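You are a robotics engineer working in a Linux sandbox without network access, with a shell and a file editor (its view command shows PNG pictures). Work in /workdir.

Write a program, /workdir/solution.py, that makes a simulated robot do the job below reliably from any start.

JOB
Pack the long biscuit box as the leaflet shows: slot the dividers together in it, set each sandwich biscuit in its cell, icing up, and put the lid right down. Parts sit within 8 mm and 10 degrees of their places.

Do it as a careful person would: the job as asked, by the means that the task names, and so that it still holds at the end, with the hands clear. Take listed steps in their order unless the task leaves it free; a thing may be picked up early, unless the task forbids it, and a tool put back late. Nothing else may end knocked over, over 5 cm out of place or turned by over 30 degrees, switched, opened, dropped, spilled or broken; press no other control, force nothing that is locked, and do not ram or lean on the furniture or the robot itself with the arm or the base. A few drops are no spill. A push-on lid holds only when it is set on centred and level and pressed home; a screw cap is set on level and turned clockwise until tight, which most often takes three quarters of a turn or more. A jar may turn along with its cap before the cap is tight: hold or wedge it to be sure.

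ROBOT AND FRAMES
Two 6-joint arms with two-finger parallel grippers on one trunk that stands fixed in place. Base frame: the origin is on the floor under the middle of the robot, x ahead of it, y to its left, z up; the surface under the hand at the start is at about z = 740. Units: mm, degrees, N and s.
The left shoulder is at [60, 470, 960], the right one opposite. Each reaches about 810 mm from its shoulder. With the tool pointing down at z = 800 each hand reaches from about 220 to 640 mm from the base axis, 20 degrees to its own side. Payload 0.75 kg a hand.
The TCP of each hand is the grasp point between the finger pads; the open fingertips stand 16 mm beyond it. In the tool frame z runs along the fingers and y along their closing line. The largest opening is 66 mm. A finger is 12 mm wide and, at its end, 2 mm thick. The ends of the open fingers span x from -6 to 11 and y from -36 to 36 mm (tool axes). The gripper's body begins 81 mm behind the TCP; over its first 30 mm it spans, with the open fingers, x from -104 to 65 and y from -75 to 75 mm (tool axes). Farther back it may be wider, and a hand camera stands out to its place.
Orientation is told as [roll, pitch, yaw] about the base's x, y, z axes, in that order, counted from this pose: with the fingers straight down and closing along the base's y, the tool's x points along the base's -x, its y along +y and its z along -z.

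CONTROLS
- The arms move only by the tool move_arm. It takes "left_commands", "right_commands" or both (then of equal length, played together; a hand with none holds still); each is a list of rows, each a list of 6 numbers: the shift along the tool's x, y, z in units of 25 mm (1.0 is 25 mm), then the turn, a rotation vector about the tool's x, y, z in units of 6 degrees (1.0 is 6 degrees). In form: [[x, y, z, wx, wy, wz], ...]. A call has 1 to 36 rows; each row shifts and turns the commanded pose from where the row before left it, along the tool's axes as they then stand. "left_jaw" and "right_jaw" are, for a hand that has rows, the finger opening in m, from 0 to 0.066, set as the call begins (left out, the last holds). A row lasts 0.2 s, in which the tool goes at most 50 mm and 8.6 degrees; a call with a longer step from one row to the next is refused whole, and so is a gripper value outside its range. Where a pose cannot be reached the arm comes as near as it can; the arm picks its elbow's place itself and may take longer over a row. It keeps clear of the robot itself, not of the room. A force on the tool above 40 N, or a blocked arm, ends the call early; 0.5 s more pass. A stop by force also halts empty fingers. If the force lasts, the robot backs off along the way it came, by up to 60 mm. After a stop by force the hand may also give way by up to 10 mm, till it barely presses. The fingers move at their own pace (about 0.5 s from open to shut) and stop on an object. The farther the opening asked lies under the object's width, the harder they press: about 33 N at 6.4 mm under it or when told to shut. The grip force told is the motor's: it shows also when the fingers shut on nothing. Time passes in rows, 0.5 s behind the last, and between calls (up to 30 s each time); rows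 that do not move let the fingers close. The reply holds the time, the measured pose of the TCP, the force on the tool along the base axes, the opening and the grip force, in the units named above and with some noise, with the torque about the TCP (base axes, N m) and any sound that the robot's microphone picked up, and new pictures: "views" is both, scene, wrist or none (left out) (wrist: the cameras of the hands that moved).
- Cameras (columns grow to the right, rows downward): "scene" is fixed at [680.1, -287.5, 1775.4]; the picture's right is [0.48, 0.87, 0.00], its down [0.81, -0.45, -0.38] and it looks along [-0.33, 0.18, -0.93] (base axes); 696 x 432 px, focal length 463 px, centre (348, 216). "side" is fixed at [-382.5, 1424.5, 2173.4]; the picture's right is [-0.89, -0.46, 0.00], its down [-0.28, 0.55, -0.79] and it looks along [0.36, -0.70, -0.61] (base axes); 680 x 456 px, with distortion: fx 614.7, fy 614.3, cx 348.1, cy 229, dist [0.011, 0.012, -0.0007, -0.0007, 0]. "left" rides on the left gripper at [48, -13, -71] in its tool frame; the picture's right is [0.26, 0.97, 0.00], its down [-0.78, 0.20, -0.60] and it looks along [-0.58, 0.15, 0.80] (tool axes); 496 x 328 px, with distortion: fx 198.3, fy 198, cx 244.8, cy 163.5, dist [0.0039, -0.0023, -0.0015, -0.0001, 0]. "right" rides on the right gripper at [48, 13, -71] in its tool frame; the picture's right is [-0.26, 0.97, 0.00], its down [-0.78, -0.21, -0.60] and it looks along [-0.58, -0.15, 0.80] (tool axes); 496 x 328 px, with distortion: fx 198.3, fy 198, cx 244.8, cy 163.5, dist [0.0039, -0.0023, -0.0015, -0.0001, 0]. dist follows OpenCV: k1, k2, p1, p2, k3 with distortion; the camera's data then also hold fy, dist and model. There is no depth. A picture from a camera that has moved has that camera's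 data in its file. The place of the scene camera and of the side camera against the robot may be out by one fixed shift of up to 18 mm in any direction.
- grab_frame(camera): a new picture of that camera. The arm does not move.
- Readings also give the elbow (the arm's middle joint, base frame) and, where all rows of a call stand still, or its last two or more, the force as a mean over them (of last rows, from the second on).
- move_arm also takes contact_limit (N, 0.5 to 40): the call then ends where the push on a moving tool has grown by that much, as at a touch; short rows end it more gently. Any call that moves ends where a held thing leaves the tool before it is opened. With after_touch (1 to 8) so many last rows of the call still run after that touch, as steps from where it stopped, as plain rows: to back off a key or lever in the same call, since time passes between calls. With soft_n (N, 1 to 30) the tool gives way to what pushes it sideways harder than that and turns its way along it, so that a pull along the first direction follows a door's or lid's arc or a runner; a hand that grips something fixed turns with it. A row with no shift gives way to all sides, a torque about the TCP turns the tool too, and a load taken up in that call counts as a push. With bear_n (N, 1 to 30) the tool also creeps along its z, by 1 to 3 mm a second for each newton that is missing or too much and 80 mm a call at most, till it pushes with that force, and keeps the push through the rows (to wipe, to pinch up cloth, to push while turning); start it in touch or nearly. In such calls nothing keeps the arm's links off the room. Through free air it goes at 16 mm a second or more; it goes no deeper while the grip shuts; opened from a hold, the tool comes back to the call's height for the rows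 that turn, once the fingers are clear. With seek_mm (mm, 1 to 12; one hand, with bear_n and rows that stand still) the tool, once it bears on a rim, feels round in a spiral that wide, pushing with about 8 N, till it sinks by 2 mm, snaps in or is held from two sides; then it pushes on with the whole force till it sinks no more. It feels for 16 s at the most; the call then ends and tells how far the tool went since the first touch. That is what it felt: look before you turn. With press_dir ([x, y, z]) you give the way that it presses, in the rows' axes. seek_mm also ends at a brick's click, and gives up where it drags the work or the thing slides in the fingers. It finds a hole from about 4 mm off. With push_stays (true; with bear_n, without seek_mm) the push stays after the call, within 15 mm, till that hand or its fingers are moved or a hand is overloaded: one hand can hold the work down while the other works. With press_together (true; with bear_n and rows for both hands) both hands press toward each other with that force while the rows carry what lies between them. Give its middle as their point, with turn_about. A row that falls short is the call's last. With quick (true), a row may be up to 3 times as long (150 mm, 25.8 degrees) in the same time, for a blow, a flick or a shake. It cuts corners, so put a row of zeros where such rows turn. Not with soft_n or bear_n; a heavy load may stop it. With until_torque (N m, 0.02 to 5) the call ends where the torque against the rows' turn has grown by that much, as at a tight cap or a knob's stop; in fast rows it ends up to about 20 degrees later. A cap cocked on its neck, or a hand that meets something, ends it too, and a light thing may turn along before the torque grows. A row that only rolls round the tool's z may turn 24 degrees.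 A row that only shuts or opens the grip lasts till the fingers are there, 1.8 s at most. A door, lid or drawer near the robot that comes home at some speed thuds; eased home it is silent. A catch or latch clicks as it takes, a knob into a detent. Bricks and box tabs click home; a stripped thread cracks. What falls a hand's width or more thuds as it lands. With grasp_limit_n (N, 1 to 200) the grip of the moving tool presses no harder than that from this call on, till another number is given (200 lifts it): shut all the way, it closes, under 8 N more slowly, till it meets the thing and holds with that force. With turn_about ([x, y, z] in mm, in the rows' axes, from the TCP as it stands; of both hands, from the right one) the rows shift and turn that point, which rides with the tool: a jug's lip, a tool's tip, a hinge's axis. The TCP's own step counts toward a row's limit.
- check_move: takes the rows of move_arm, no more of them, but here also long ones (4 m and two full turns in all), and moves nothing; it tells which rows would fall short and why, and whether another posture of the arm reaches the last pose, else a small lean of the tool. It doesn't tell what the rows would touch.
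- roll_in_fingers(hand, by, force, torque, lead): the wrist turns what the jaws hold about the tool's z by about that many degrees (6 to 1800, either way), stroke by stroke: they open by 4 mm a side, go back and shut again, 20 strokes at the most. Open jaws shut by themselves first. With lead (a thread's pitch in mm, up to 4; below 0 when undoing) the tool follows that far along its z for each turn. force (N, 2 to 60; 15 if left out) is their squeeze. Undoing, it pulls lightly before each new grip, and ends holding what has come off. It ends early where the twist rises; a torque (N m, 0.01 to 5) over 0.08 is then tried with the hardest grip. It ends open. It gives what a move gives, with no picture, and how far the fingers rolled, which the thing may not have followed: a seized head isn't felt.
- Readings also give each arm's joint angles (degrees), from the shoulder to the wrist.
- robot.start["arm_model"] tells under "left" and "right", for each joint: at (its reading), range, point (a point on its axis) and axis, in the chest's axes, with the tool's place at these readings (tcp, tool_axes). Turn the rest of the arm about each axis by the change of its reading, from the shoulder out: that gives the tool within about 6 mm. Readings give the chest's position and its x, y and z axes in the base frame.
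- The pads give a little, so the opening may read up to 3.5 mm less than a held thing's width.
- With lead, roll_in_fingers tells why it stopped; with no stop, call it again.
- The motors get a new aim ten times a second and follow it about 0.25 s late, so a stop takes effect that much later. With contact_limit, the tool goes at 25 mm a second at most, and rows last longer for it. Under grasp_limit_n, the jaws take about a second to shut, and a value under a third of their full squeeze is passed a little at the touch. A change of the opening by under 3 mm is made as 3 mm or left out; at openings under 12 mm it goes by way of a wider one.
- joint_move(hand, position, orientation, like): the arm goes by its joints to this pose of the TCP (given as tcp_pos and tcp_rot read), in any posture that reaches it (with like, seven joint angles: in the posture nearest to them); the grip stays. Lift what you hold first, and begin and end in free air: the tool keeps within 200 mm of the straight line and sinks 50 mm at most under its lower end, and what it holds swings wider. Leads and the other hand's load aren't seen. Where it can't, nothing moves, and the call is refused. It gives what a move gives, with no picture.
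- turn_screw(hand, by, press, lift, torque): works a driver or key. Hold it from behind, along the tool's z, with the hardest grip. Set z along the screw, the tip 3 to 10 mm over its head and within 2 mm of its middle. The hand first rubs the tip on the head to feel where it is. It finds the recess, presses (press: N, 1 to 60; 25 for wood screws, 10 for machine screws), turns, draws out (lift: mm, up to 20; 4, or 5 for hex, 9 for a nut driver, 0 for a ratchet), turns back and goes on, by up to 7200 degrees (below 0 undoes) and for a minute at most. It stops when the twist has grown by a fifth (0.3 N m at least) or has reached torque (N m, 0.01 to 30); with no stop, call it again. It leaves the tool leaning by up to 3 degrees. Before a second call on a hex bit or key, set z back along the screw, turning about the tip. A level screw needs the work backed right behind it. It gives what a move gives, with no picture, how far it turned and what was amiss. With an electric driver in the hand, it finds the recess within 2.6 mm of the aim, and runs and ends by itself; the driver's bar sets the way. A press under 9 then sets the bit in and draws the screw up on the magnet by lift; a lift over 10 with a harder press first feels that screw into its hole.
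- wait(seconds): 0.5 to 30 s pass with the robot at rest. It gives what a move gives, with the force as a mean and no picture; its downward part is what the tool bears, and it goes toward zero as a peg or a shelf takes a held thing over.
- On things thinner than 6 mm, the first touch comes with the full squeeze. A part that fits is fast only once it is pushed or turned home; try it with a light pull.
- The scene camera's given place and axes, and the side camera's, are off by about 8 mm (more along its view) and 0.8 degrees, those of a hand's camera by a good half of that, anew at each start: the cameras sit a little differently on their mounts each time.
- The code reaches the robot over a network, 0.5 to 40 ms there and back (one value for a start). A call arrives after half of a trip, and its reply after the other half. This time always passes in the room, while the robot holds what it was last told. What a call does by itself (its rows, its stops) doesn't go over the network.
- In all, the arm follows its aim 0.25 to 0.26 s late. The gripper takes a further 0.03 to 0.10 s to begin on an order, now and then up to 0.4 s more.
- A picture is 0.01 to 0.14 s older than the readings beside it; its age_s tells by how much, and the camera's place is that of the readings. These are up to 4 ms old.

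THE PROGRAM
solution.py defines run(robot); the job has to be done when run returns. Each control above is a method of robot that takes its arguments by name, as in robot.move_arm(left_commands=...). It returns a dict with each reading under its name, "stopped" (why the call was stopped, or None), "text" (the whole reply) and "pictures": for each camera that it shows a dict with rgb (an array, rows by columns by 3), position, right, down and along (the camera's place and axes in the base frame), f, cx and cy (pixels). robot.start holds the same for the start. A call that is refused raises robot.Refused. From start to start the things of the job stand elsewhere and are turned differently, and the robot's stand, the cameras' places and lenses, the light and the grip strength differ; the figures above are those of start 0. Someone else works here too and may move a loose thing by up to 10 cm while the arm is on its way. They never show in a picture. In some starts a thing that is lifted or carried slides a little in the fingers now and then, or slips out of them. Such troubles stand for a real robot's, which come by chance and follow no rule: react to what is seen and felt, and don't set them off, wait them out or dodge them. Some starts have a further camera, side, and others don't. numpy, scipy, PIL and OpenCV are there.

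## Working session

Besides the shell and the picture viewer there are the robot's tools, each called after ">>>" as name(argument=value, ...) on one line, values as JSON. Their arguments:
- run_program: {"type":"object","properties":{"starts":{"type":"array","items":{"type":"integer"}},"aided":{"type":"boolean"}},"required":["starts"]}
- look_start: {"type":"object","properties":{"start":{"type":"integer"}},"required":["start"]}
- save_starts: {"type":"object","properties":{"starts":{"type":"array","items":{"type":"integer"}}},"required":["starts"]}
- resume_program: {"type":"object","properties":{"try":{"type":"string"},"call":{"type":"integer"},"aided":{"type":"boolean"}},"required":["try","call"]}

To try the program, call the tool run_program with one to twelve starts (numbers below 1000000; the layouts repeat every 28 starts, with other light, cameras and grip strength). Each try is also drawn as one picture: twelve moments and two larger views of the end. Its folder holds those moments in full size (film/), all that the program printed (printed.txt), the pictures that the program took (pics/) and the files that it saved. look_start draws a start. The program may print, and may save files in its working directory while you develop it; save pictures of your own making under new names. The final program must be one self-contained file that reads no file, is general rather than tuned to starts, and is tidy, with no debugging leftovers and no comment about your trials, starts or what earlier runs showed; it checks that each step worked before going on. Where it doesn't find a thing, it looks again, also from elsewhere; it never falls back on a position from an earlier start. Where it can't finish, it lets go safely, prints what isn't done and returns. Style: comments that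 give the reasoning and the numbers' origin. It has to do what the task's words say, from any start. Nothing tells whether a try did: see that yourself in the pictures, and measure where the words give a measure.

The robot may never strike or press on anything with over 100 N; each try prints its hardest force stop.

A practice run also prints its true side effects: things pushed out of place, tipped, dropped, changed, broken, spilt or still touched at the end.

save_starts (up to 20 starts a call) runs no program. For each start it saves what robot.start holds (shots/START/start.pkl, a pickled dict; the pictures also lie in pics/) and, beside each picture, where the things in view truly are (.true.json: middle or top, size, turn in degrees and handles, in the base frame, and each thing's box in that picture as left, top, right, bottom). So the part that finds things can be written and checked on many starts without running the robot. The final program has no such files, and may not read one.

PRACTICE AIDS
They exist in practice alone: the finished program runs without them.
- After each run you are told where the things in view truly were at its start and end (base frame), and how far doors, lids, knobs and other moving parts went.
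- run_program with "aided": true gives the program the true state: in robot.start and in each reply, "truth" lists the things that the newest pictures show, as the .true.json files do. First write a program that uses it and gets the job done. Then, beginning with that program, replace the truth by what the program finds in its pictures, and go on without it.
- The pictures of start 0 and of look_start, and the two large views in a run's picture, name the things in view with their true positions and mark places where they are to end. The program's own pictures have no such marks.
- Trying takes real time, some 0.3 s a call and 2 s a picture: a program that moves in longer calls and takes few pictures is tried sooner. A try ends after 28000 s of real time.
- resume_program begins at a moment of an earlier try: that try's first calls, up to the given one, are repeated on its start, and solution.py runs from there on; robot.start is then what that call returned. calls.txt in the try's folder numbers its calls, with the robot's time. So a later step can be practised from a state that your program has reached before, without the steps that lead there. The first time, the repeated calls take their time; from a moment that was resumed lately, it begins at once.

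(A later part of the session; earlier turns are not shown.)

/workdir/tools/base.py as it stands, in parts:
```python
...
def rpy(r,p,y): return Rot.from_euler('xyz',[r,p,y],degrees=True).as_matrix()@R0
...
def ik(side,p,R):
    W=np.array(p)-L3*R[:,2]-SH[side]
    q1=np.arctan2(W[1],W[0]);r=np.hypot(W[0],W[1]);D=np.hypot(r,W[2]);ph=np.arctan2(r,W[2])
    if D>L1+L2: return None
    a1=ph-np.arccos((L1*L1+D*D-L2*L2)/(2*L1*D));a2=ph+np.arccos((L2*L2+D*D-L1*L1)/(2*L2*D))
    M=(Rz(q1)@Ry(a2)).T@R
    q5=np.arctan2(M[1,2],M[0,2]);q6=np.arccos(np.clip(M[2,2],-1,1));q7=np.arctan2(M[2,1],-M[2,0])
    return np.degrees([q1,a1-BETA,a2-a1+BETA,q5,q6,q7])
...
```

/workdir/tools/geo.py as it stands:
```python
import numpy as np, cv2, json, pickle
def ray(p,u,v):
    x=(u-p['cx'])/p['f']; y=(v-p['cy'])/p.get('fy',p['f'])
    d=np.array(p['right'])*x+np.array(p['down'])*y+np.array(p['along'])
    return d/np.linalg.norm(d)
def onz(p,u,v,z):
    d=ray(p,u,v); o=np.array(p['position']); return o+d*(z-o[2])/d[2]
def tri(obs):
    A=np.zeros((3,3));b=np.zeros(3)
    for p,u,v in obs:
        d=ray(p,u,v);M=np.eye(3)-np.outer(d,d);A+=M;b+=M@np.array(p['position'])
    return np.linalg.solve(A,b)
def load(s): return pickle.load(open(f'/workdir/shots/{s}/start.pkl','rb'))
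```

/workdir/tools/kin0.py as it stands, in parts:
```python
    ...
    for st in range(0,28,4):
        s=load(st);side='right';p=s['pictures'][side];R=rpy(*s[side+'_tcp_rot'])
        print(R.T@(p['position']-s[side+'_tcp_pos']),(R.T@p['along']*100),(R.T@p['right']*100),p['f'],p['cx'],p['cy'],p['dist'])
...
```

View /workdir/v/a.png

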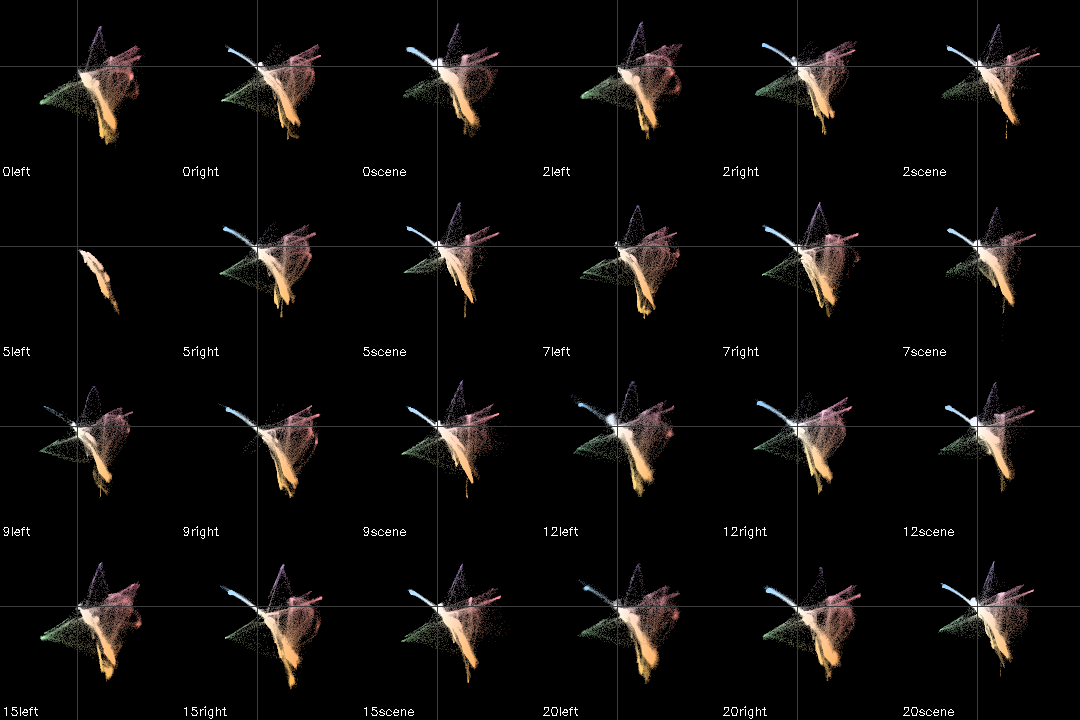

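>>> run_program(starts=[0,3,12], aided=true)

```text
start 0: the program crashed; ended at 30 s after 19 calls; force stops 0; side effects: none; picture: runs/008_start0/film.png
truly, at the start (base frame, mm): long biscuit box middle [369.0, -132.0, 757.0], turned -98.0 degrees; long divider middle [331.0, -439.0, 759.0], turned -90.0 degrees; short divider middle [460.0, -364.0, 759.0], turned 0.0 degrees; short divider middle [461.0, -414.0, 759.0], turned 0.0 degrees; short divider middle [461.0, -464.0, 759.0], turned 0.0 degrees; short divider middle [461.0, -514.0, 759.0], turned 0.0 degrees; heart sandwich biscuit middle [370.0, 106.0, 754.0], turned -93.0 degrees; flower sandwich biscuit middle [311.0, 242.0, 754.0], turned -93.0 degrees; round sandwich biscuit middle [505.0, 165.0, 754.0], turned -93.0 degrees; heart sandwich biscuit middle [377.0, 238.0, 754.0], turned -93.0 degrees; flower sandwich biscuit middle [436.0, 103.0, 754.0], turned -93.0 degrees; flower sandwich biscuit middle [308.0, 176.0, 754.0], turned -93.0 degrees; heart sandwich biscuit middle [443.0, 234.0, 754.0], turned -93.0 degrees; round sandwich biscuit middle [502.0, 99.0, 754.0], turned -93.0 degrees; flower sandwich biscuit middle [374.0, 172.0, 754.0], turned -93.0 degrees; heart sandwich biscuit middle [304.0, 110.0, 754.0], turned -93.0 degrees
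truly, at the end (base frame, mm): long biscuit box middle [369.0, -132.0, 757.0], turned -98.0 degrees; long divider middle [331.0, -439.0, 759.0], turned -90.0 degrees; short divider middle [460.0, -364.0, 759.0], turned 0.0 degrees; short divider middle [461.0, -414.0, 759.0], turned 0.0 degrees; short divider middle [461.0, -464.0, 759.0], turned 0.0 degrees; short divider middle [461.0, -514.0, 759.0], turned 0.0 degrees; heart sandwich biscuit middle [370.0, 106.0, 754.0], turned -93.0 degrees; flower sandwich biscuit middle [311.0, 242.0, 754.0], turned -93.0 degrees; round sandwich biscuit middle [505.0, 165.0, 754.0], turned -93.0 degrees; heart sandwich biscuit middle [377.0, 238.0, 754.0], turned -93.0 degrees; flower sandwich biscuit middle [436.0, 103.0, 754.0], turned -93.0 degrees; flower sandwich biscuit middle [308.0, 176.0, 754.0], turned -93.0 degrees; heart sandwich biscuit middle [443.0, 234.0, 754.0], turned -93.0 degrees; round sandwich biscuit middle [502.0, 99.0, 754.0], turned -93.0 degrees; flower sandwich biscuit middle [374.0, 172.0, 754.0], turned -93.0 degrees; heart sandwich biscuit middle [304.0, 110.0, 754.0], turned -93.0 degrees
Traceback (most recent call last):
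  File "solution.py", line 68, in run
    raw(R,[q+(D+a)*(-1)**i for i,a in enumerate([.8,.7,.6,.5,.4,.3,.25,.2,.15,.1,.05,0,-.05,-.1])]+[q],'dither',views='wrist' if k<2 else 'none')
    ~~~^^^^^^^^^^^^^^^^^^^^^^^^^^^^^^^^^^^^^^^^^^^^^^^^^^^^^^^^^^^^^^^^^^^^^^^^^^^^^^^^^^^^^^^^^^^^^^^^^^^^^^^^^^^^^^^^^^^^^^^^^^^^^^^^^^^^^^^^^^
  File "solution.py", line 55, in raw
    A.r=robot.move_arm(**{A.side+'_commands':[[float(x) for x in r] for r in rows]},**kw)
        ~~~~~~~~~~~~~~^^^^^^^^^^^^^^^^^^^^^^^^^^^^^^^^^^^^^^^^^^^^^^^^^^^^^^^^^^^^^^^^^^^
Refused: row 2 steps farther than a row can; nothing moved

start 3: the program crashed; ended at 30 s after 19 calls; force stops 0; side effects: none; picture: runs/008_start3/film.png
truly, at the start (base frame, mm): long biscuit box middle [392.0, -104.0, 757.0], turned -89.0 degrees; long divider middle [340.0, -449.0, 759.0], turned -76.0 degrees; short divider middle [448.0, -345.0, 759.0], turned 14.0 degrees; short divider middle [460.0, -394.0, 759.0], turned 14.0 degrees; short divider middle [472.0, -443.0, 759.0], turned 14.0 degrees; short divider middle [484.0, -491.0, 759.0], turned 14.0 degrees; heart sandwich biscuit middle [388.0, 105.0, 754.0], turned -86.0 degrees; flower sandwich biscuit middle [312.0, 232.0, 754.0], turned -86.0 degrees; round sandwich biscuit middle [515.0, 181.0, 754.0], turned -86.0 degrees; heart sandwich biscuit middle [378.0, 237.0, 754.0], turned -86.0 degrees; flower sandwich biscuit middle [454.0, 110.0, 754.0], turned -86.0 degrees; flower sandwich biscuit middle [317.0, 166.0, 754.0], turned -86.0 degrees; heart sandwich biscuit middle [444.0, 242.0, 754.0], turned -86.0 degrees; round sandwich biscuit middle [519.0, 115.0, 754.0], turned -86.0 degrees; flower sandwich biscuit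 middle [383.0, 171.0, 754.0], turned -86.0 degrees; heart sandwich biscuit middle [322.0, 101.0, 754.0], turned -86.0 degrees
truly, at the end (base frame, mm): long biscuit box middle [392.0, -104.0, 757.0], turned -89.0 degrees; long divider middle [340.0, -449.0, 759.0], turned -76.0 degrees; short divider middle [448.0, -345.0, 759.0], turned 14.0 degrees; short divider middle [460.0, -394.0, 759.0], turned 14.0 degrees; short divider middle [472.0, -443.0, 759.0], turned 14.0 degrees; short divider middle [484.0, -491.0, 759.0], turned 14.0 degrees; heart sandwich biscuit middle [388.0, 105.0, 754.0], turned -86.0 degrees; flower sandwich biscuit middle [312.0, 232.0, 754.0], turned -86.0 degrees; round sandwich biscuit middle [515.0, 181.0, 754.0], turned -86.0 degrees; heart sandwich biscuit middle [378.0, 237.0, 754.0], turned -86.0 degrees; flower sandwich biscuit middle [454.0, 110.0, 754.0], turned -86.0 degrees; flower sandwich biscuit middle [317.0, 166.0, 754.0], turned -86.0 degrees; heart sandwich biscuit middle [444.0, 242.0, 754.0], turned -86.0 degrees; round sandwich biscuit middle [519.0, 115.0, 754.0], turned -86.0 degrees; flower sandwich biscuit middle [383.0, 171.0, 754.0], turned -86.0 degrees; heart sandwich biscuit middle [322.0, 101.0, 754.0], turned -86.0 degrees
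Traceback (most recent call last):
  File "solution.py", line 68, in run
    raw(R,[q+(D+a)*(-1)**i for i,a in enumerate([.8,.7,.6,.5,.4,.3,.25,.2,.15,.1,.05,0,-.05,-.1])]+[q],'dither',views='wrist' if k<2 else 'none')
    ~~~^^^^^^^^^^^^^^^^^^^^^^^^^^^^^^^^^^^^^^^^^^^^^^^^^^^^^^^^^^^^^^^^^^^^^^^^^^^^^^^^^^^^^^^^^^^^^^^^^^^^^^^^^^^^^^^^^^^^^^^^^^^^^^^^^^^^^^^^^^
  File "solution.py", line 55, in raw
    A.r=robot.move_arm(**{A.side+'_commands':[[float(x) for x in r] for r in rows]},**kw)
        ~~~~~~~~~~~~~~^^^^^^^^^^^^^^^^^^^^^^^^^^^^^^^^^^^^^^^^^^^^^^^^^^^^^^^^^^^^^^^^^^^
Refused: row 2 steps farther than a row can; nothing moved

start 12: the program crashed; ended at 30 s after 19 calls; force stops 0; side effects: none; picture: runs/008_start12/film.png
truly, at the start (base frame, mm): long biscuit box middle [381.0, -140.0, 757.0], turned -85.0 degrees; long divider middle [355.0, -490.0, 759.0], turned -75.0 degrees; short divider middle [462.0, -385.0, 759.0], turned 15.0 degrees; short divider middle [475.0, -433.0, 759.0], turned 15.0 degrees; short divider middle [487.0, -481.0, 759.0], turned 15.0 degrees; short divider middle [500.0, -530.0, 759.0], turned 15.0 degrees; heart sandwich biscuit middle [388.0, 78.0, 754.0], turned -96.0 degrees; flower sandwich biscuit middle [337.0, 217.0, 754.0], turned -96.0 degrees; round sandwich biscuit middle [526.0, 129.0, 754.0], turned -96.0 degrees; heart sandwich biscuit middle [402.0, 209.0, 754.0], turned -96.0 degrees; flower sandwich biscuit middle [453.0, 71.0, 754.0], turned -96.0 degrees; flower sandwich biscuit middle [329.0, 151.0, 754.0], turned -96.0 degrees; heart sandwich biscuit middle [468.0, 202.0, 754.0], turned -96.0 degrees; round sandwich biscuit middle [519.0, 63.0, 754.0], turned -96.0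 degrees; flower sandwich biscuit middle [395.0, 144.0, 754.0], turned -96.0 degrees; heart sandwich biscuit middle [322.0, 85.0, 754.0], turned -96.0 degrees
truly, at the end (base frame, mm): long biscuit box middle [381.0, -140.0, 757.0], turned -85.0 degrees; long divider middle [355.0, -490.0, 759.0], turned -75.0 degrees; short divider middle [462.0, -385.0, 759.0], turned 15.0 degrees; short divider middle [475.0, -433.0, 759.0], turned 15.0 degrees; short divider middle [487.0, -481.0, 759.0], turned 15.0 degrees; short divider middle [500.0, -530.0, 759.0], turned 15.0 degrees; heart sandwich biscuit middle [388.0, 78.0, 754.0], turned -96.0 degrees; flower sandwich biscuit middle [337.0, 217.0, 754.0], turned -96.0 degrees; round sandwich biscuit middle [526.0, 129.0, 754.0], turned -96.0 degrees; heart sandwich biscuit middle [402.0, 209.0, 754.0], turned -96.0 degrees; flower sandwich biscuit middle [453.0, 71.0, 754.0], turned -96.0 degrees; flower sandwich biscuit middle [329.0, 151.0, 754.0], turned -96.0 degrees; heart sandwich biscuit middle [468.0, 202.0, 754.0], turned -96.0 degrees; round sandwich biscuit middle [519.0, 63.0, 754.0], turned -96.0 degrees; flower sandwich biscuit middle [395.0, 144.0, 754.0], turned -96.0 degrees; heart sandwich biscuit middle [322.0, 85.0, 754.0], turned -96.0 degrees
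Traceback (most recent call last):
  File "solution.py", line 68, in run
    raw(R,[q+(D+a)*(-1)**i for i,a in enumerate([.8,.7,.6,.5,.4,.3,.25,.2,.15,.1,.05,0,-.05,-.1])]+[q],'dither',views='wrist' if k<2 else 'none')
    ~~~^^^^^^^^^^^^^^^^^^^^^^^^^^^^^^^^^^^^^^^^^^^^^^^^^^^^^^^^^^^^^^^^^^^^^^^^^^^^^^^^^^^^^^^^^^^^^^^^^^^^^^^^^^^^^^^^^^^^^^^^^^^^^^^^^^^^^^^^^^
  File "solution.py", line 55, in raw
    A.r=robot.move_arm(**{A.side+'_commands':[[float(x) for x in r] for r in rows]},**kw)
        ~~~~~~~~~~~~~~^^^^^^^^^^^^^^^^^^^^^^^^^^^^^^^^^^^^^^^^^^^^^^^^^^^^^^^^^^^^^^^^^^^
Refused: row 2 steps farther than a row can; nothing moved
```

```bash
cd /workdir; python3 - <<'E'
exec(open('tools/base.py').read())
import glob
for d in sorted(glob.glob('runs/*'))[-3:]:
    K=pickle.load(open(d+'/keep.pkl','rb'));print(d)
    for tag in('app','app2','dither'):
        E=np.array([ik('right',k['r']['right_tcp_pos'],rpy(*k['r']['right_tcp_rot']))-ik('right',k['p'],k['R']) for k in K if k['tag']==tag])
        P=np.array([k['r']['right_tcp_pos']-k['p'] for k in K if k['tag']==tag])
        print(tag,E.mean(0),E.std(0),P.mean(0),P.std(0))
E
```

```text
Traceback (most recent call last):
  File "<stdin>", line 4, in <module>
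FileNotFoundError: [Errno 2] No such file or directory: 'runs/008_start0/keep.pkl'
```

```bash
cd /workdir; sed -i "s/\[.8,.7,.6,.5,.4,.3,.25,.2,.15,.1,.05,0,-.05,-.1\])\]+\[q\],'dither',/[.6,.5,.4,.35,.3,.25,.2,.15,.1,.05,0,-.05,-.1])]+[q],'dither',quick=True,/" tools/e5.py; cat tools/base.py tools/e5.py > solution.py
```

```text
(no output)
```

>>> run_program(starts=[0,12], aided=true)

```text
start 0: the program ran to its end; ended at 119 s after 56 calls; force stops 0; side effects: none; picture: runs/009_start0/film.png
truly, at the start (base frame, mm): long biscuit box middle [369.0, -132.0, 757.0], turned -98.0 degrees; long divider middle [331.0, -439.0, 759.0], turned -90.0 degrees; short divider middle [460.0, -364.0, 759.0], turned 0.0 degrees; short divider middle [461.0, -414.0, 759.0], turned 0.0 degrees; short divider middle [461.0, -464.0, 759.0], turned 0.0 degrees; short divider middle [461.0, -514.0, 759.0], turned 0.0 degrees; heart sandwich biscuit middle [370.0, 106.0, 754.0], turned -93.0 degrees; flower sandwich biscuit middle [311.0, 242.0, 754.0], turned -93.0 degrees; round sandwich biscuit middle [505.0, 165.0, 754.0], turned -93.0 degrees; heart sandwich biscuit middle [377.0, 238.0, 754.0], turned -93.0 degrees; flower sandwich biscuit middle [436.0, 103.0, 754.0], turned -93.0 degrees; flower sandwich biscuit middle [308.0, 176.0, 754.0], turned -93.0 degrees; heart sandwich biscuit middle [443.0, 234.0, 754.0], turned -93.0 degrees; round sandwich biscuit middle [502.0, 99.0, 754.0], turned -93.0 degrees; flower sandwich biscuit middle [374.0, 172.0, 754.0], turned -93.0 degrees; heart sandwich biscuit middle [304.0, 110.0, 754.0], turned -93.0 degrees
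truly, at the end (base frame, mm): long biscuit box middle [369.0, -132.0, 757.0], turned -98.0 degrees; long divider middle [331.0, -439.0, 759.0], turned -90.0 degrees; short divider middle [460.0, -364.0, 759.0], turned 0.0 degrees; short divider middle [461.0, -414.0, 759.0], turned 0.0 degrees; short divider middle [461.0, -464.0, 759.0], turned 0.0 degrees; short divider middle [461.0, -514.0, 759.0], turned 0.0 degrees; heart sandwich biscuit middle [370.0, 106.0, 754.0], turned -93.0 degrees; flower sandwich biscuit middle [311.0, 242.0, 754.0], turned -93.0 degrees; round sandwich biscuit middle [505.0, 165.0, 754.0], turned -93.0 degrees; heart sandwich biscuit middle [377.0, 238.0, 754.0], turned -93.0 degrees; flower sandwich biscuit middle [436.0, 103.0, 754.0], turned -93.0 degrees; flower sandwich biscuit middle [308.0, 176.0, 754.0], turned -93.0 degrees; heart sandwich biscuit middle [443.0, 234.0, 754.0], turned -93.0 degrees; round sandwich biscuit middle [502.0, 99.0, 754.0], turned -93.0 degrees; flower sandwich biscuit middle [374.0, 172.0, 754.0], turned -93.0 degrees; heart sandwich biscuit middle [304.0, 110.0, 754.0], turned -93.0 degrees

start 12: the program ran to its end; ended at 119 s after 56 calls; force stops 0; side effects: none; picture: runs/009_start12/film.png
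truly, at the start (base frame, mm): long biscuit box middle [381.0, -140.0, 757.0], turned -85.0 degrees; long divider middle [355.0, -490.0, 759.0], turned -75.0 degrees; short divider middle [462.0, -385.0, 759.0], turned 15.0 degrees; short divider middle [475.0, -433.0, 759.0], turned 15.0 degrees; short divider middle [487.0, -481.0, 759.0], turned 15.0 degrees; short divider middle [500.0, -530.0, 759.0], turned 15.0 degrees; heart sandwich biscuit middle [388.0, 78.0, 754.0], turned -96.0 degrees; flower sandwich biscuit middle [337.0, 217.0, 754.0], turned -96.0 degrees; round sandwich biscuit middle [526.0, 129.0, 754.0], turned -96.0 degrees; heart sandwich biscuit middle [402.0, 209.0, 754.0], turned -96.0 degrees; flower sandwich biscuit middle [453.0, 71.0, 754.0], turned -96.0 degrees; flower sandwich biscuit middle [329.0, 151.0, 754.0], turned -96.0 degrees; heart sandwich biscuit middle [468.0, 202.0, 754.0], turned -96.0 degrees; round sandwich biscuit middle [519.0, 63.0, 754.0], turned -96.0 degrees; flower sandwich biscuit middle [395.0, 144.0, 754.0], turned -96.0 degrees; heart sandwich biscuit middle [322.0, 85.0, 754.0], turned -96.0 degrees
truly, at the end (base frame, mm): long biscuit box middle [381.0, -140.0, 757.0], turned -85.0 degrees; long divider middle [355.0, -490.0, 759.0], turned -75.0 degrees; short divider middle [462.0, -385.0, 759.0], turned 15.0 degrees; short divider middle [475.0, -433.0, 759.0], turned 15.0 degrees; short divider middle [487.0, -481.0, 759.0], turned 15.0 degrees; short divider middle [500.0, -530.0, 759.0], turned 15.0 degrees; heart sandwich biscuit middle [388.0, 78.0, 754.0], turned -96.0 degrees; flower sandwich biscuit middle [337.0, 217.0, 754.0], turned -96.0 degrees; round sandwich biscuit middle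 [526.0, 129.0, 754.0], turned -96.0 degrees; heart sandwich biscuit middle [402.0, 209.0, 754.0], turned -96.0 degrees; flower sandwich biscuit middle [453.0, 71.0, 754.0], turned -96.0 degrees; flower sandwich biscuit middle [329.0, 151.0, 754.0], turned -96.0 degrees; heart sandwich biscuit middle [468.0, 202.0, 754.0], turned -96.0 degrees; round sandwich biscuit middle [519.0, 63.0, 754.0], turned -96.0 degrees; flower sandwich biscuit middle [395.0, 144.0, 754.0], turned -96.0 degrees; heart sandwich biscuit middle [322.0, 85.0, 754.0], turned -96.0 degrees
```

```bash
cd /workdir; python3 - <<'E'
exec(open('tools/base.py').read())
import glob
for d in sorted(glob.glob('runs/*'))[-2:]:
    K=pickle.load(open(d+'/keep.pkl','rb'));print(d)
    for tag in('app','app2','dither'):
        E=np.array([ik('right',k['r']['right_tcp_pos'],rpy(*k['r']['right_tcp_rot']))-ik('right',k['p'],k['R']) for k in K if k['tag']==tag])
        P=np.array([k['r']['right_tcp_pos']-k['p'] for k in K if k['tag']==tag])
        print(tag,E.mean(0),E.std(0),P.mean(0),P.std(0))
E
```

```text
runs/009_start0
app [-0.17 -0.45 -0.35  0.22 -0.21 -0.32] [0.16 0.14 0.27 0.12 0.19 0.24] [2.96 2.26 5.22] [1.05 0.89 0.68]
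app2 [0.2  1.1  0.15 0.53 0.34 0.03] [0.06 0.09 0.19 0.08 0.14 0.1 ] [-5.27 -1.   -9.38] [0.68 0.72 0.75]
dither [ 0.07  0.37 -0.07  0.4   0.22 -0.  ] [0.12 0.13 0.19 0.09 0.12 0.15] [-2.03  0.41 -2.65] [1.13 0.81 1.3 ]
runs/009_start12
app [-0.11 -0.41 -0.55 -0.07 -0.04 -0.28] [0.1  0.09 0.15 0.15 0.17 0.19] [3.73 2.24 5.88] [0.75 0.36 0.47]
app2 [0.23 1.09 0.24 0.24 0.11 0.07] [0.08 0.1  0.12 0.14 0.15 0.13] [-4.65 -1.08 -9.79] [0.52 0.47 0.64]
dither [-0.02  0.46 -0.    0.26  0.02 -0.08] [0.05 0.12 0.11 0.1  0.14 0.06] [-1.12 -0.25 -3.67] [0.4  0.9  1.15]
```

```bash
cd /workdir; python3 - <<'E'
import sys; sys.path.insert(0,'tools')
from geo import *
from base import *
out=[]
for c in ('right','left'):
    A=np.array([load(s)['pictures'][c]['rgb'].astype(np.float32).max(2) for s in range(28)])
    M=(A<48).mean(0)
    out.append(cv2.resize((M*255).astype(np.uint8)[90:230,140:360],None,fx=3,fy=3,interpolation=cv2.INTER_NEAREST))
top=cv2.cvtColor(np.hstack(out),cv2.COLOR_GRAY2BGR)
K=[k for k in pickle.load(open('runs/006_start0/keep.pkl','rb')) if k['tag']=='jaw']
ims=[]
for i in (0,2,4,6):
    im=K[i]['r']['pictures']['right']['rgb'][90:230,140:360,::-1]
    im=(255*(im/255.)**.5).astype(np.uint8)
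    im=cv2.resize(im,None,fx=3,fy=3,interpolation=cv2.INTER_CUBIC);cv2.putText(im,str(K[i]['r']['right_opening']),(5,20),0,.6,(0,0,255));ims.append(im)
cv2.imwrite('v/a.png',np.vstack([top,np.hstack(ims[:2]),np.hstack(ims[2:])]))
E
```

```text
(no output)
```

View /workdir/v/a.png

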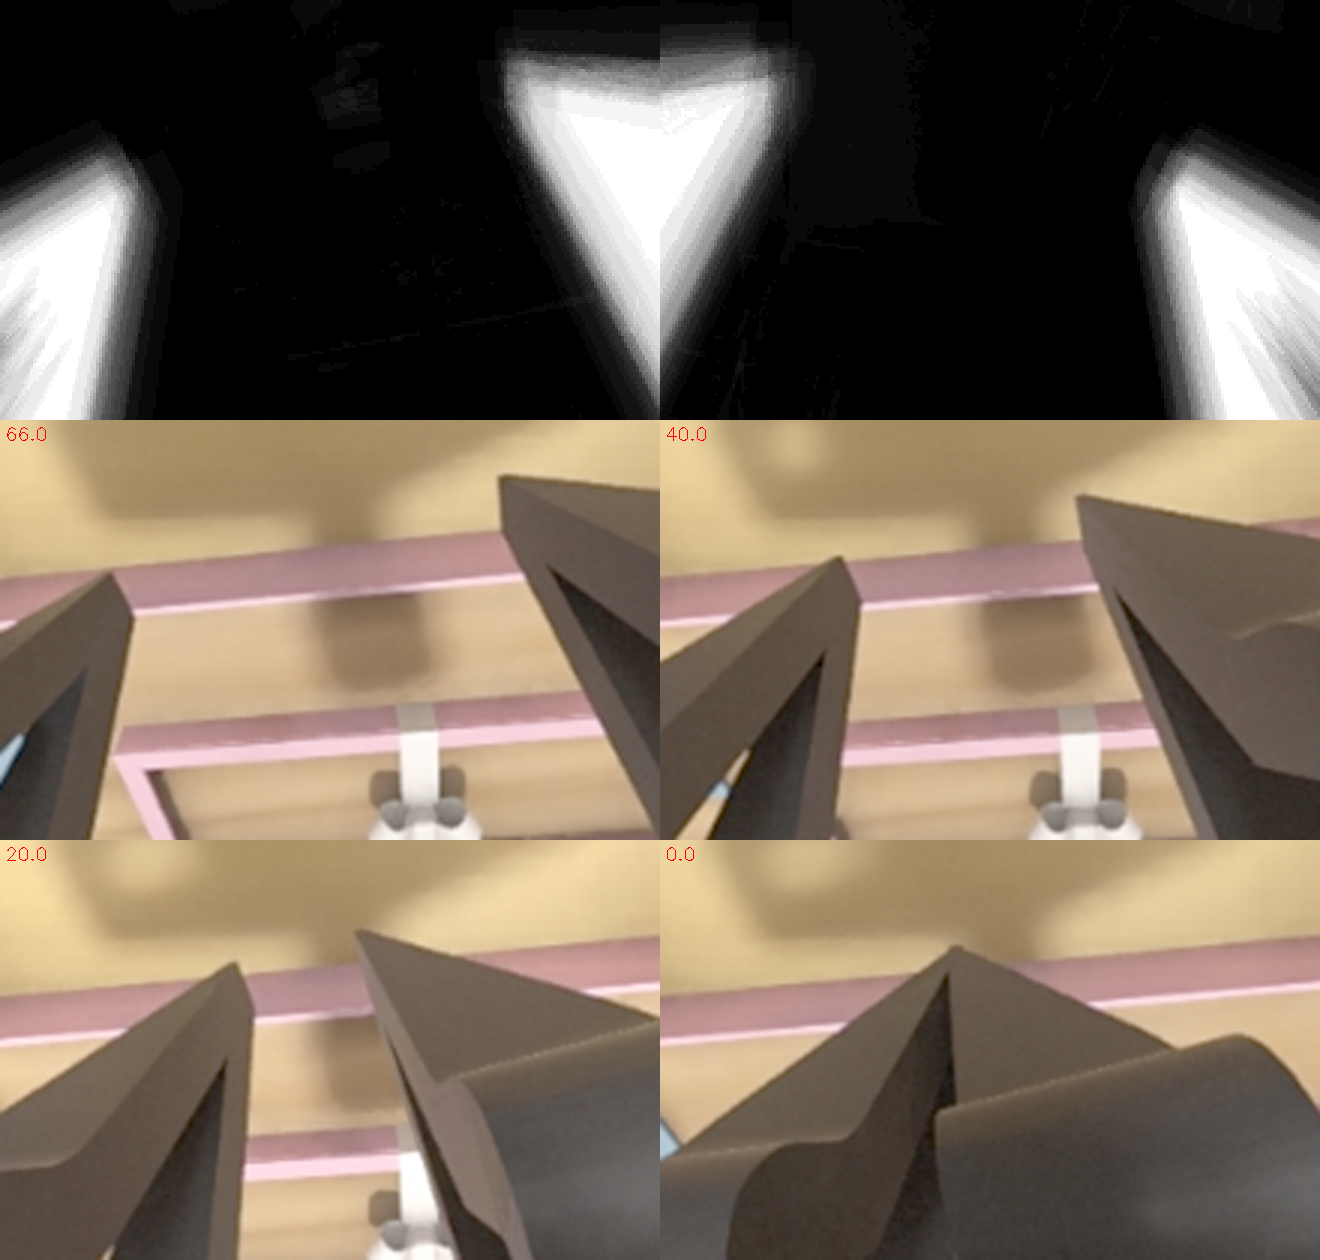

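```bash
cd /workdir; mkdir -p src; cat > src/10_geometry.py <<'E'
import itertools

import cv2
import numpy as np
from scipy.optimize import least_squares
from scipy.spatial import ConvexHull
from scipy.spatial.transform import Rotation

# ---------------------------------------------------------------------------------------------
# Poses are 4 x 4 matrices, lengths are in mm and angles in degrees.
# ---------------------------------------------------------------------------------------------

TABLE = 740.0


def pose(position=(0, 0, 0), rotation=None):
    T = np.eye(4)
    T[:3, 3] = position
    if rotation is not None:
        T[:3, :3] = rotation
    return T


def turn(axis, degrees):
    """A turn about the axis 'x', 'y' or 'z'."""
    c, s = np.cos(np.radians(degrees)), np.sin(np.radians(degrees))
    i, j = {"x": (1, 2), "y": (2, 0), "z": (0, 1)}[axis]
    T = np.eye(4)
    T[i, i], T[i, j], T[j, i], T[j, j] = c, -s, s, c
    return T


def shift(x=0.0, y=0.0, z=0.0):
    return pose((x, y, z))


def flat(x, y, z, yaw):
    """The pose of a thing that stands upright."""
    return shift(x, y, z) @ turn("z", yaw)


def step(v):
    """A shift v[:3] together with a rotation vector v[3:]."""
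    return pose(v[:3], cv2.Rodrigues(np.radians(np.array(v[3:], float)))[0])


def unstep(T):
    return np.r_[T[:3, 3], Rotation.from_matrix(T[:3, :3]).as_rotvec(degrees=True)]


def inv(T):
    return pose(-T[:3, :3].T @ T[:3, 3], T[:3, :3].T)


def apply(T, points):
    return np.asarray(points, float) @ T[:3, :3].T + T[:3, 3]


def yaw_of(T):
    return np.degrees(np.arctan2(T[1, 0] - T[0, 1], T[0, 0] + T[1, 1]))


def tilt_of(T):
    return np.degrees(np.arccos(np.clip(T[2, 2], -1, 1)))


def wrap(angle, period=360.0):
    return (angle + period / 2) % period - period / 2


def norm(v):
    return np.linalg.norm(v, axis=-1)


def apart(A, B):
    """The distance between two poses as seen from above."""
    return norm(A[:2, 3] - B[:2, 3])


# Fingers straight down and closing along y, the hand's camera on the robot's side.
DOWN = np.diag([-1.0, 1.0, -1.0, 1.0])

E
cat > src/30_vision.py <<'E'
# ---------------------------------------------------------------------------------------------
# Seeing: a thing is located by laying its model's outline on the colour edges in a picture.
# ---------------------------------------------------------------------------------------------


def ramp(value, low, high):
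    return np.clip((value - low) / (high - low), 0, 1)


def colour_share(rgb, colour):
    """How surely (0 to 1) each pixel has this colour.

    Log ratios of the channels don't change with shade. In (log R/G, log B/G) the materials lie
    at: pink card (0.45, 0.08), wood (0.3, -0.45), gold floor (0.27, -0.65), white card (0, -0.05),
    mat (-0.28, 0.16), green icing (-0.3, -0.2), lilac icing (0.15, 0.33), rose icing (0.42, 0.15).
    """
    lit = rgb.max(axis=-1)
    if colour == "dark":
        return 1 - ramp(np.log(lit + 4), np.log(35), np.log(130))
    red = np.log((rgb[..., 0] + 4) / (rgb[..., 1] + 4))
    blue = np.log((rgb[..., 2] + 4) / (rgb[..., 1] + 4))
    if colour == "pink":
        return ramp(red + blue, -0.05, 0.4) * ramp(red - blue, -0.05, 0.1)
    if colour == "rose":
        return ramp(red + 1.5 * blue, -0.05, 0.45) * ramp(red - blue, -0.05, 0.1)
    if colour == "lilac":
        return ramp(blue + 0.6 * red, 0.02, 0.3) * ramp(red - blue, 0.12, -0.04)
    if colour == "green":
        return ramp(-red - 0.25 * blue, -0.03, 0.25) * ramp(blue, 0.08, -0.02)
    if colour == "blue":
        return ramp(blue - red, 0.08, 0.35) * ramp(red, 0.0, -0.1)
    if colour == "wood":
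        return ramp(red - blue, 0.15, 0.4) * ramp(red + blue, 0.2, 0.05) * ramp(red, 0.0, 0.1)
    # White card; its shaded faces pick up some colour from the gold floor or from the mat.
    return ramp(red - blue, 0.7, 0.3) * ramp(red - blue, -0.35, -0.05) * ramp(red + blue, 0.35, 0.1)


class View:
    """One picture, its lens, and the pose T of the camera."""

    def __init__(self, picture):
        self.rgb = np.asarray(picture["rgb"], np.float32)
        self.smooth = cv2.GaussianBlur(self.rgb, (0, 0), 0.6)
        self.size = np.array(self.rgb.shape[1::-1])
        self.f = np.array([picture["f"], picture.get("fy", picture["f"])], float)
        self.centre = np.array([picture["cx"], picture["cy"]], float) - 0.5
        self.dist = np.array(picture.get("dist", np.zeros(5)), float)
        axes = np.array([picture["right"], picture["down"], picture["along"]], float).T
        self.T = pose(picture["position"], Rotation.from_matrix(axes).as_matrix())
        self.hidden = np.zeros(self.rgb.shape[:2], np.float32)
        self.shares = {}

    def bend(self, xy):
        k1, k2, p1, p2, k3 = self.dist
        x, y = xy[..., 0], xy[..., 1]
        r2 = np.minimum(x * x + y * y, 4.0)
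        radial = r2 * (k1 + r2 * (k2 + r2 * k3))
        return np.stack([x * radial + 2 * p1 * x * y + p2 * (r2 + 2 * x * x),
                         y * radial + 2 * p2 * x * y + p1 * (r2 + 2 * y * y)], axis=-1)

    def project(self, points):
        """Pixels of points given in the camera's frame; those behind it land far outside."""
        xy = np.clip(points[..., :2] / np.maximum(points[..., 2:], 1.0), -30, 30)
        pixels = (xy + self.bend(xy)) * self.f + self.centre
        return np.where(points[..., 2:] > 1.0, pixels, -9999.0)

    def rays(self, pixels):
        xy = (np.asarray(pixels, float) - self.centre) / self.f
        xy = xy - self.bend(xy)
        return np.concatenate([xy, np.ones_like(xy[..., :1])], axis=-1)

    def pixels(self, points):
        return self.project(apply(inv(self.T), points))

    def on_level(self, pixels, z):
        """Where the rays through these pixels meet the level z."""
        rays = self.rays(pixels) @ self.T[:3, :3].T
        return self.T[:3, 3] + rays * (z - self.T[2, 3]) / np.minimum(rays[..., 2:], -1e-3)

    def share(self, colour):
        if colour not in self.shares:
            self.shares[colour] = colour_share(self.smooth, colour).astype(np.float32)
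        return self.shares[colour]

    def shows(self, pixels, margin=2):
        inside = ((pixels > margin) & (pixels < self.size - 1 - margin)).all(axis=-1)
        return inside & (sample(self.hidden, pixels) < 0.01)


def sample(image, pixels):
    """Bilinear samples of an image at any array of pixels."""
    spots = np.asarray(pixels, np.float32).reshape(-1, 2)
    grid = np.zeros((len(spots) // 1024 + 1, 1024, 2), np.float32)
    grid.reshape(-1, 2)[:len(spots)] = spots
    values = cv2.remap(image, grid, None, cv2.INTER_LINEAR, borderMode=cv2.BORDER_REPLICATE)
    values = values.reshape((-1,) + image.shape[2:])[:len(spots)]
    return values.reshape(np.shape(pixels)[:-1] + image.shape[2:])


def block(x0, x1, y0, y1, z0, z1):
    return np.array(list(itertools.product((x0, x1), (y0, y1), (z0, z1))), float)


class Shape:
    """A union of convex solids of one colour, with points and tangents along its sharp edges."""

    def __init__(self, colour, solids, spacing=3.0):
        self.colour = colour
        self.corners = np.vstack(solids)
        self.planes, points, tangents = [], [], []
        for corners in solids:
            hull = ConvexHull(corners)
            self.planes.append(np.unique(hull.equations.round(5), axis=0))
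            for face, others in enumerate(hull.neighbors):
                for k, other in enumerate(others):
                    if face < other and hull.equations[face, :3] @ hull.equations[other, :3] < 0.99:
                        a, b = corners[np.delete(hull.simplices[face], k)]
                        count = max(1, int(norm(b - a) / spacing))
                        points += [a + (b - a) * (i + 0.5) / count for i in range(count)]
                        tangents += [(b - a) / norm(b - a)] * count
        self.points, self.tangents = np.array(points), np.array(tangents)

    def depth(self, T, rays):
        """The depth at which each of a camera's rays hits the shape posed at T before it."""
        eye, rays = inv(T)[:3, 3], rays @ T[:3, :3]
        nearest = np.full(len(rays), np.inf)
        for planes in self.planes:
            rate = planes[:, :3] @ rays.T
            rate[np.abs(rate) < 1e-9] = 1e-9
            reach = -(planes[:, :3] @ eye + planes[:, 3])[:, None] / rate
            enters = np.where(rate < 0, reach, -np.inf).max(axis=0)
            leaves = np.where(rate > 0, reach, np.inf).min(axis=0)
            nearest = np.where((enters < leaves) & (enters > 0), np.minimum(enters, nearest), nearest)
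        return nearest

    def outline(self, view, T, others=()):
        """Edge points where the shape stands out against another colour in this view.

        T and the poses in others, a list of (shape, pose), are in the camera's frame. Each
        tangent is signed so that normals() points away from the shape.
        """
        keep = view.shows(view.project(apply(T, self.points)))
        points, tangents = self.points[keep], self.tangents[keep]
        pixels, out = normals(view, T, points, tangents)
        depth = apply(T, points)[:, 2]
        beside = [view.rays(pixels + side * 0.3 * out) for side in (1, -1)]
        own = [self.depth(T, rays) for rays in beside]
        sign = np.where(own[0] > own[1], 1.0, -1.0)
        keep = (np.minimum(*own) > depth - 4) & (np.minimum(*own) < depth + 4) & (np.maximum(*own) > depth + 4)
        points, tangents = points[keep], (tangents * sign[:, None])[keep]
        return self.in_the_clear(view, T, points, tangents, others)

    def in_the_clear(self, view, T, points, tangents, others):
        """Drops the points that something covers or that lie before the shape's own colour."""
        pixels, out = normals(view, T, points, tangents)
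        depth = apply(T, points)[:, 2]
        keep = view.shows(pixels)
        outside, inside = view.rays(pixels + 2.0 * out), view.rays(pixels - 1.0 * out)
        behind = self.depth(T, outside) if self.planes else np.full(len(points), np.inf)
        alike = np.isfinite(behind)
        for shape, U in others:
            hit = shape.depth(U, outside)
            keep &= np.minimum(hit, shape.depth(U, inside)) > depth - 3
            alike = np.where(hit < behind, shape.colour in (self.colour, None), alike)
            behind = np.minimum(hit, behind)
        keep &= ~alike
        return points[keep], tangents[keep]


def normals(view, T, points, tangents):
    pixels = view.project(apply(T, points))
    along = view.project(apply(T, points + 0.2 * tangents)) - pixels
    along /= np.maximum(norm(along), 1e-9)[:, None]
    return pixels, np.stack([along[:, 1], -along[:, 0]], axis=-1)


def find_edges(view, colour, pixels, out, reach):
    """How far along each normal the colour ends (pixels), and how clearly (0 to 1)."""
    t = np.arange(-reach - 3, reach + 3.01, 0.5)
    along = out[:, ::-1] * (-1, 1)
    spots = (pixels[:, None, None] + t[:, None, None] * out[:, None, None]
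             + np.array([-1.0, 0.0, 1.0])[:, None] * along[:, None, None])
    share = sample(view.share(colour), spots).mean(axis=2)
    free = view.shows(spots[:, :, 1], 0)
    drop = (share[:, 3:-9] - share[:, 9:-3]) * free[:, 3:-9] * free[:, 9:-3]
    best = (drop * (1 - 0.4 * (t[6:-6] / reach) ** 2)).argmax(axis=1)
    rows = np.arange(len(pixels))
    clear = drop[rows, best]
    # The colour share leans toward the brighter side of an edge; the steepest change of the
    # raw colour nearby doesn't.
    rgb = sample(view.rgb, spots).mean(axis=2)
    near = rgb[rows[:, None], best[:, None] + np.arange(1, 12)]
    change = near[:, 2:4].mean(axis=1) - near[:, 7:9].mean(axis=1)
    slope = ((near[:, :-2] - near[:, 2:]) * change[:, None]).sum(axis=2)
    peak = slope[:, 1:-1].argmax(axis=1) + 1
    a, b, c = (slope[rows, peak + k] for k in (-1, 0, 1))
    fine = np.clip(0.5 * (a - c) / np.minimum(a - 2 * b + c, -1e-6), -0.7, 0.7)
    return t[best + 6] + 0.5 * (peak - 4 + fine), clear


class Fit:
    """The outcome of fit_outline."""

    def __init__(self, x, information, matched, expected):
        self.x, self.information = x, information
        self.matched, self.share = matched, matched / max(expected, 1)


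def fit_outline(view, place, sigma, others=(), reaches=(12, 6, 3, 2), start=None):
    """Finds the parameters x that lay the outlines of place(x) on the picture's edges.

    place(x) lists (shape, pose in the camera's frame); x is expected within sigma of zero.
    The search narrows through reaches (pixels), and stray edges are weighted out.
    """
    sigma = np.asarray(sigma, float)
    x = np.zeros(len(sigma)) if start is None else np.array(start, float)
    information, matched, expected = np.zeros((len(x), len(x))), 0, 0
    for reach in reaches:
        placed = place(x)
        found, expected = [], 0
        for i, (shape, T) in enumerate(placed):
            points, tangents = shape.outline(view, T, list(others) + placed[:i] + placed[i + 1:])
            pixels, out = normals(view, T, points, tangents)
            offset, clear = find_edges(view, shape.colour, pixels, out, reach)
            good = clear > 0.25
            found.append((points[good], out[good], (pixels + offset[:, None] * out)[good], clear[good]))
            expected += len(points)
        trust = np.concatenate([f[3] for f in found])
        if len(trust) < 6:
            return Fit(x, information * 0, 0, expected)

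        def misses(v):
            return np.concatenate([((view.project(apply(T, points)) - edge) * out).sum(axis=1)
                                   for (_, T), (points, out, edge, _) in zip(place(v), found)])

        for scale in (reach / 2, reach / 4, reach / 6):
            miss = misses(x)
            J = np.stack([(misses(x + 0.01 * e) - miss) / 0.01 for e in np.eye(len(x))], axis=1)
            # Neighbouring points share their errors, so each counts as if it were 1 px uncertain.
            weight = trust / (1 + (miss / max(scale, 0.5)) ** 2) ** 2
            information = J.T @ (J * weight[:, None])
            x = x - np.linalg.solve(information + np.diag(sigma ** -2.0),
                                    J.T @ (weight * miss) + x / sigma ** 2)
        matched = int((np.abs(misses(x)) < 1.0).sum())
    return Fit(x, information, matched, expected)

E
cat > tools/dev.py <<'E'
import glob,pickle,sys,json
for f in ('10_geometry','30_vision'): exec(open(f'/workdir/src/{f}.py').read())
np.set_printoptions(suppress=True,precision=2,linewidth=200)
def rpyT(p,o): return pose(p,Rotation.from_euler('xyz',o,degrees=True).as_matrix())@DOWN
def draw(view,placed,others=(),sc=2,rot=True,gamma=.8):
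    im=cv2.resize((255*(view.rgb[...,::-1]/255)**gamma).astype(np.uint8),None,fx=sc,fy=sc,interpolation=cv2.INTER_CUBIC)
    for i,(s,T) in enumerate(placed):
        p,t=s.outline(view,T,list(others)+placed[:i]+placed[i+1:])
        if not len(p): continue
        px,out=normals(view,T,p,t);off,cl=find_edges(view,s.colour,px,out,2)
        for (u,v),o,c in zip(px,off,cl):
            im[int((v+.5)*sc),int((u+.5)*sc)]=0
            cv2.circle(im,(int((u+.5)*sc),int((v+.5)*sc)),1,(0,255,0) if c>.25 and abs(o)<1 else (255,0,0),-1)
    return im[::-1,::-1].copy() if rot else im
def tile(ims,cols,name='a'):
    ims=list(ims)
    while len(ims)%cols: ims.append(ims[0]*0)
    cv2.imwrite(f'/workdir/v/{name}.png',np.vstack([np.hstack(ims[i:i+cols]) for i in range(0,len(ims),cols)]))
def load(s): return pickle.load(open(f'/workdir/shots/{s}/start.pkl','rb'))
E
cat > tools/t1.py <<'E'
exec(open('/workdir/tools/dev.py').read())
def boxshape(W=107,L=263,H=35,t=2,fl=2):
    w,l=W/2,L/2
    return Shape('pink',[block(-w,-w+t,-l,l,0,H),block(w-t,w,-l,l,0,H),block(-w,w,-l,-l+t,0,H),block(-w,w,l-t,l,0,H)]),Shape('gold',[block(-w+t,w-t,-l+t,l-t,0,fl)])
if __name__=='__main__':
  import time
  BOX,FLOOR=boxshape()
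  ims=[]
  K=pickle.load(open('runs/009_start0/keep.pkl','rb'));B=flat(369,-132,740,-8)
  for k in K:
    if k['tag']!='cal':continue
    v=View(k['r']['pictures'][k['side']]);v.hidden=cv2.dilate((v.smooth.max(2)<45).astype(np.float32),np.ones((5,5)))
    t=time.time()
    place=lambda x:[(BOX,inv(v.T@step(x))@B)]
    f=fit_outline(v,place,[10,10,10,4,4,4],reaches=(24,16,10,6,3,2))
    print(k['side'],k['p'],f.x,f.matched,round(f.share,2),round(time.time()-t,2))
    ims.append(draw(v,place(f.x),sc=1))
  tile(ims[0:24:2],3)
E
python3 tools/t1.py
```

```text
right [ 369. -132.  900.] [ 1.56  1.51 -1.42 -0.06 -0.25 -0.59] 320 0.79 0.08
right [ 309. -132.  860.] [ 0.26 -2.91 -2.75 -1.37  0.16 -0.49] 266 0.68 0.07
right [ 399. -132.  830.] [ 0.6   6.28  1.97  2.28 -0.   -0.75] 148 0.59 0.06
right [ 369. -192.  850.] [-2.54  6.86 -1.84  2.07  0.82  0.02] 247 0.8 0.07
right [ 369. -172.  850.] [-2.27 -0.78 -4.52  1.11  0.38 -0.16] 291 0.82 0.07
right [ 369. -232.  900.] [ 1.1   0.89 -3.02  0.94 -0.48 -0.78] 452 0.88 0.08
right [ 399. -132.  860.] [ 9.6   5.96 -6.94  3.13 -1.77 -1.52] 183 0.69 0.05
right [ 369. -132.  860.] [-5.98  2.48 -2.65  1.64  1.94  0.93] 259 0.71 0.07
right [ 369. -132.  860.] [-2.83 -0.23 -4.3   1.06  0.55  0.02] 239 0.8 0.06
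right [ 369. -132.  860.] [ 1.3   1.2  -1.56  0.14 -0.19 -0.62] 231 0.65 0.07
right [369. -92. 850.] [ 6.5   4.13 -2.61  0.61 -1.15 -1.22] 242 0.75 0.07
right [369. -92. 850.] [ 2.21  1.82 -0.68 -0.57  0.62 -0.01] 274 0.84 0.07
right [ 369. -132.  860.] [-0.03  1.4  -1.5   0.15  0.08 -0.45] 247 0.67 0.07
right [ 389. -132.  880.] [ 3.07  8.6   3.95  2.82  0.2  -0.55] 204 0.84 0.06
right [ 369. -132.  880.] [ 1.03 -0.99 -1.1  -0.84 -0.67 -0.25] 323 0.86 0.07
right [ 369. -132.  880.] [ 0.05  1.77 -1.44  0.6  -0.39 -0.56] 295 0.74 0.07
right [ 369. -132.  880.] [ 1.83 -0.91 -1.61 -0.86 -0.26 -0.36] 188 0.69 0.06
right [ 369. -332.  880.] [-0.97  1.2  -3.37  0.75 -0.13 -0.8 ] 275 0.89 0.06
right [ 319. -132. 1000.] [ 2.54 -1.55 -1.06 -1.05 -0.45 -0.27] 427 0.94 0.07
right [369. -72. 830.] [-1.25 -3.08 -2.31 -1.35  0.63  0.05] 242 0.66 0.07
right [ 369. -192.  830.] [ 8.64  8.43 -0.42  2.76 -1.89 -1.09] 121 0.66 0.05
left [329.  18. 900.] [ 6.88 12.57 -1.62  2.24 -2.74 -2.15] 263 0.89 0.06
left [329.  18. 850.] [ 0.14  0.22 -2.21 -1.49 -0.63 -0.83] 282 0.68 0.08
left [349.  68. 880.] [ 3.9   4.56 -4.32 -0.48 -1.44 -1.73] 386 0.8 0.09
left [349. -32. 880.] [ 3.27  5.92 -4.72  0.28 -2.19 -2.11] 371 0.78 0.08
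left [309.  -2. 880.] [-0.19 -1.6   1.35  0.79 -1.21 -1.3 ] 222 0.8 0.06
left [309.  -2. 980.] [ 0.04 13.95 -0.43  2.43 -1.38 -1.17] 327 0.83 0.07
left [369.  -2. 880.] [ 1.26 -0.58 -1.58 -1.72  0.29 -0.23] 357 0.9 0.07
```

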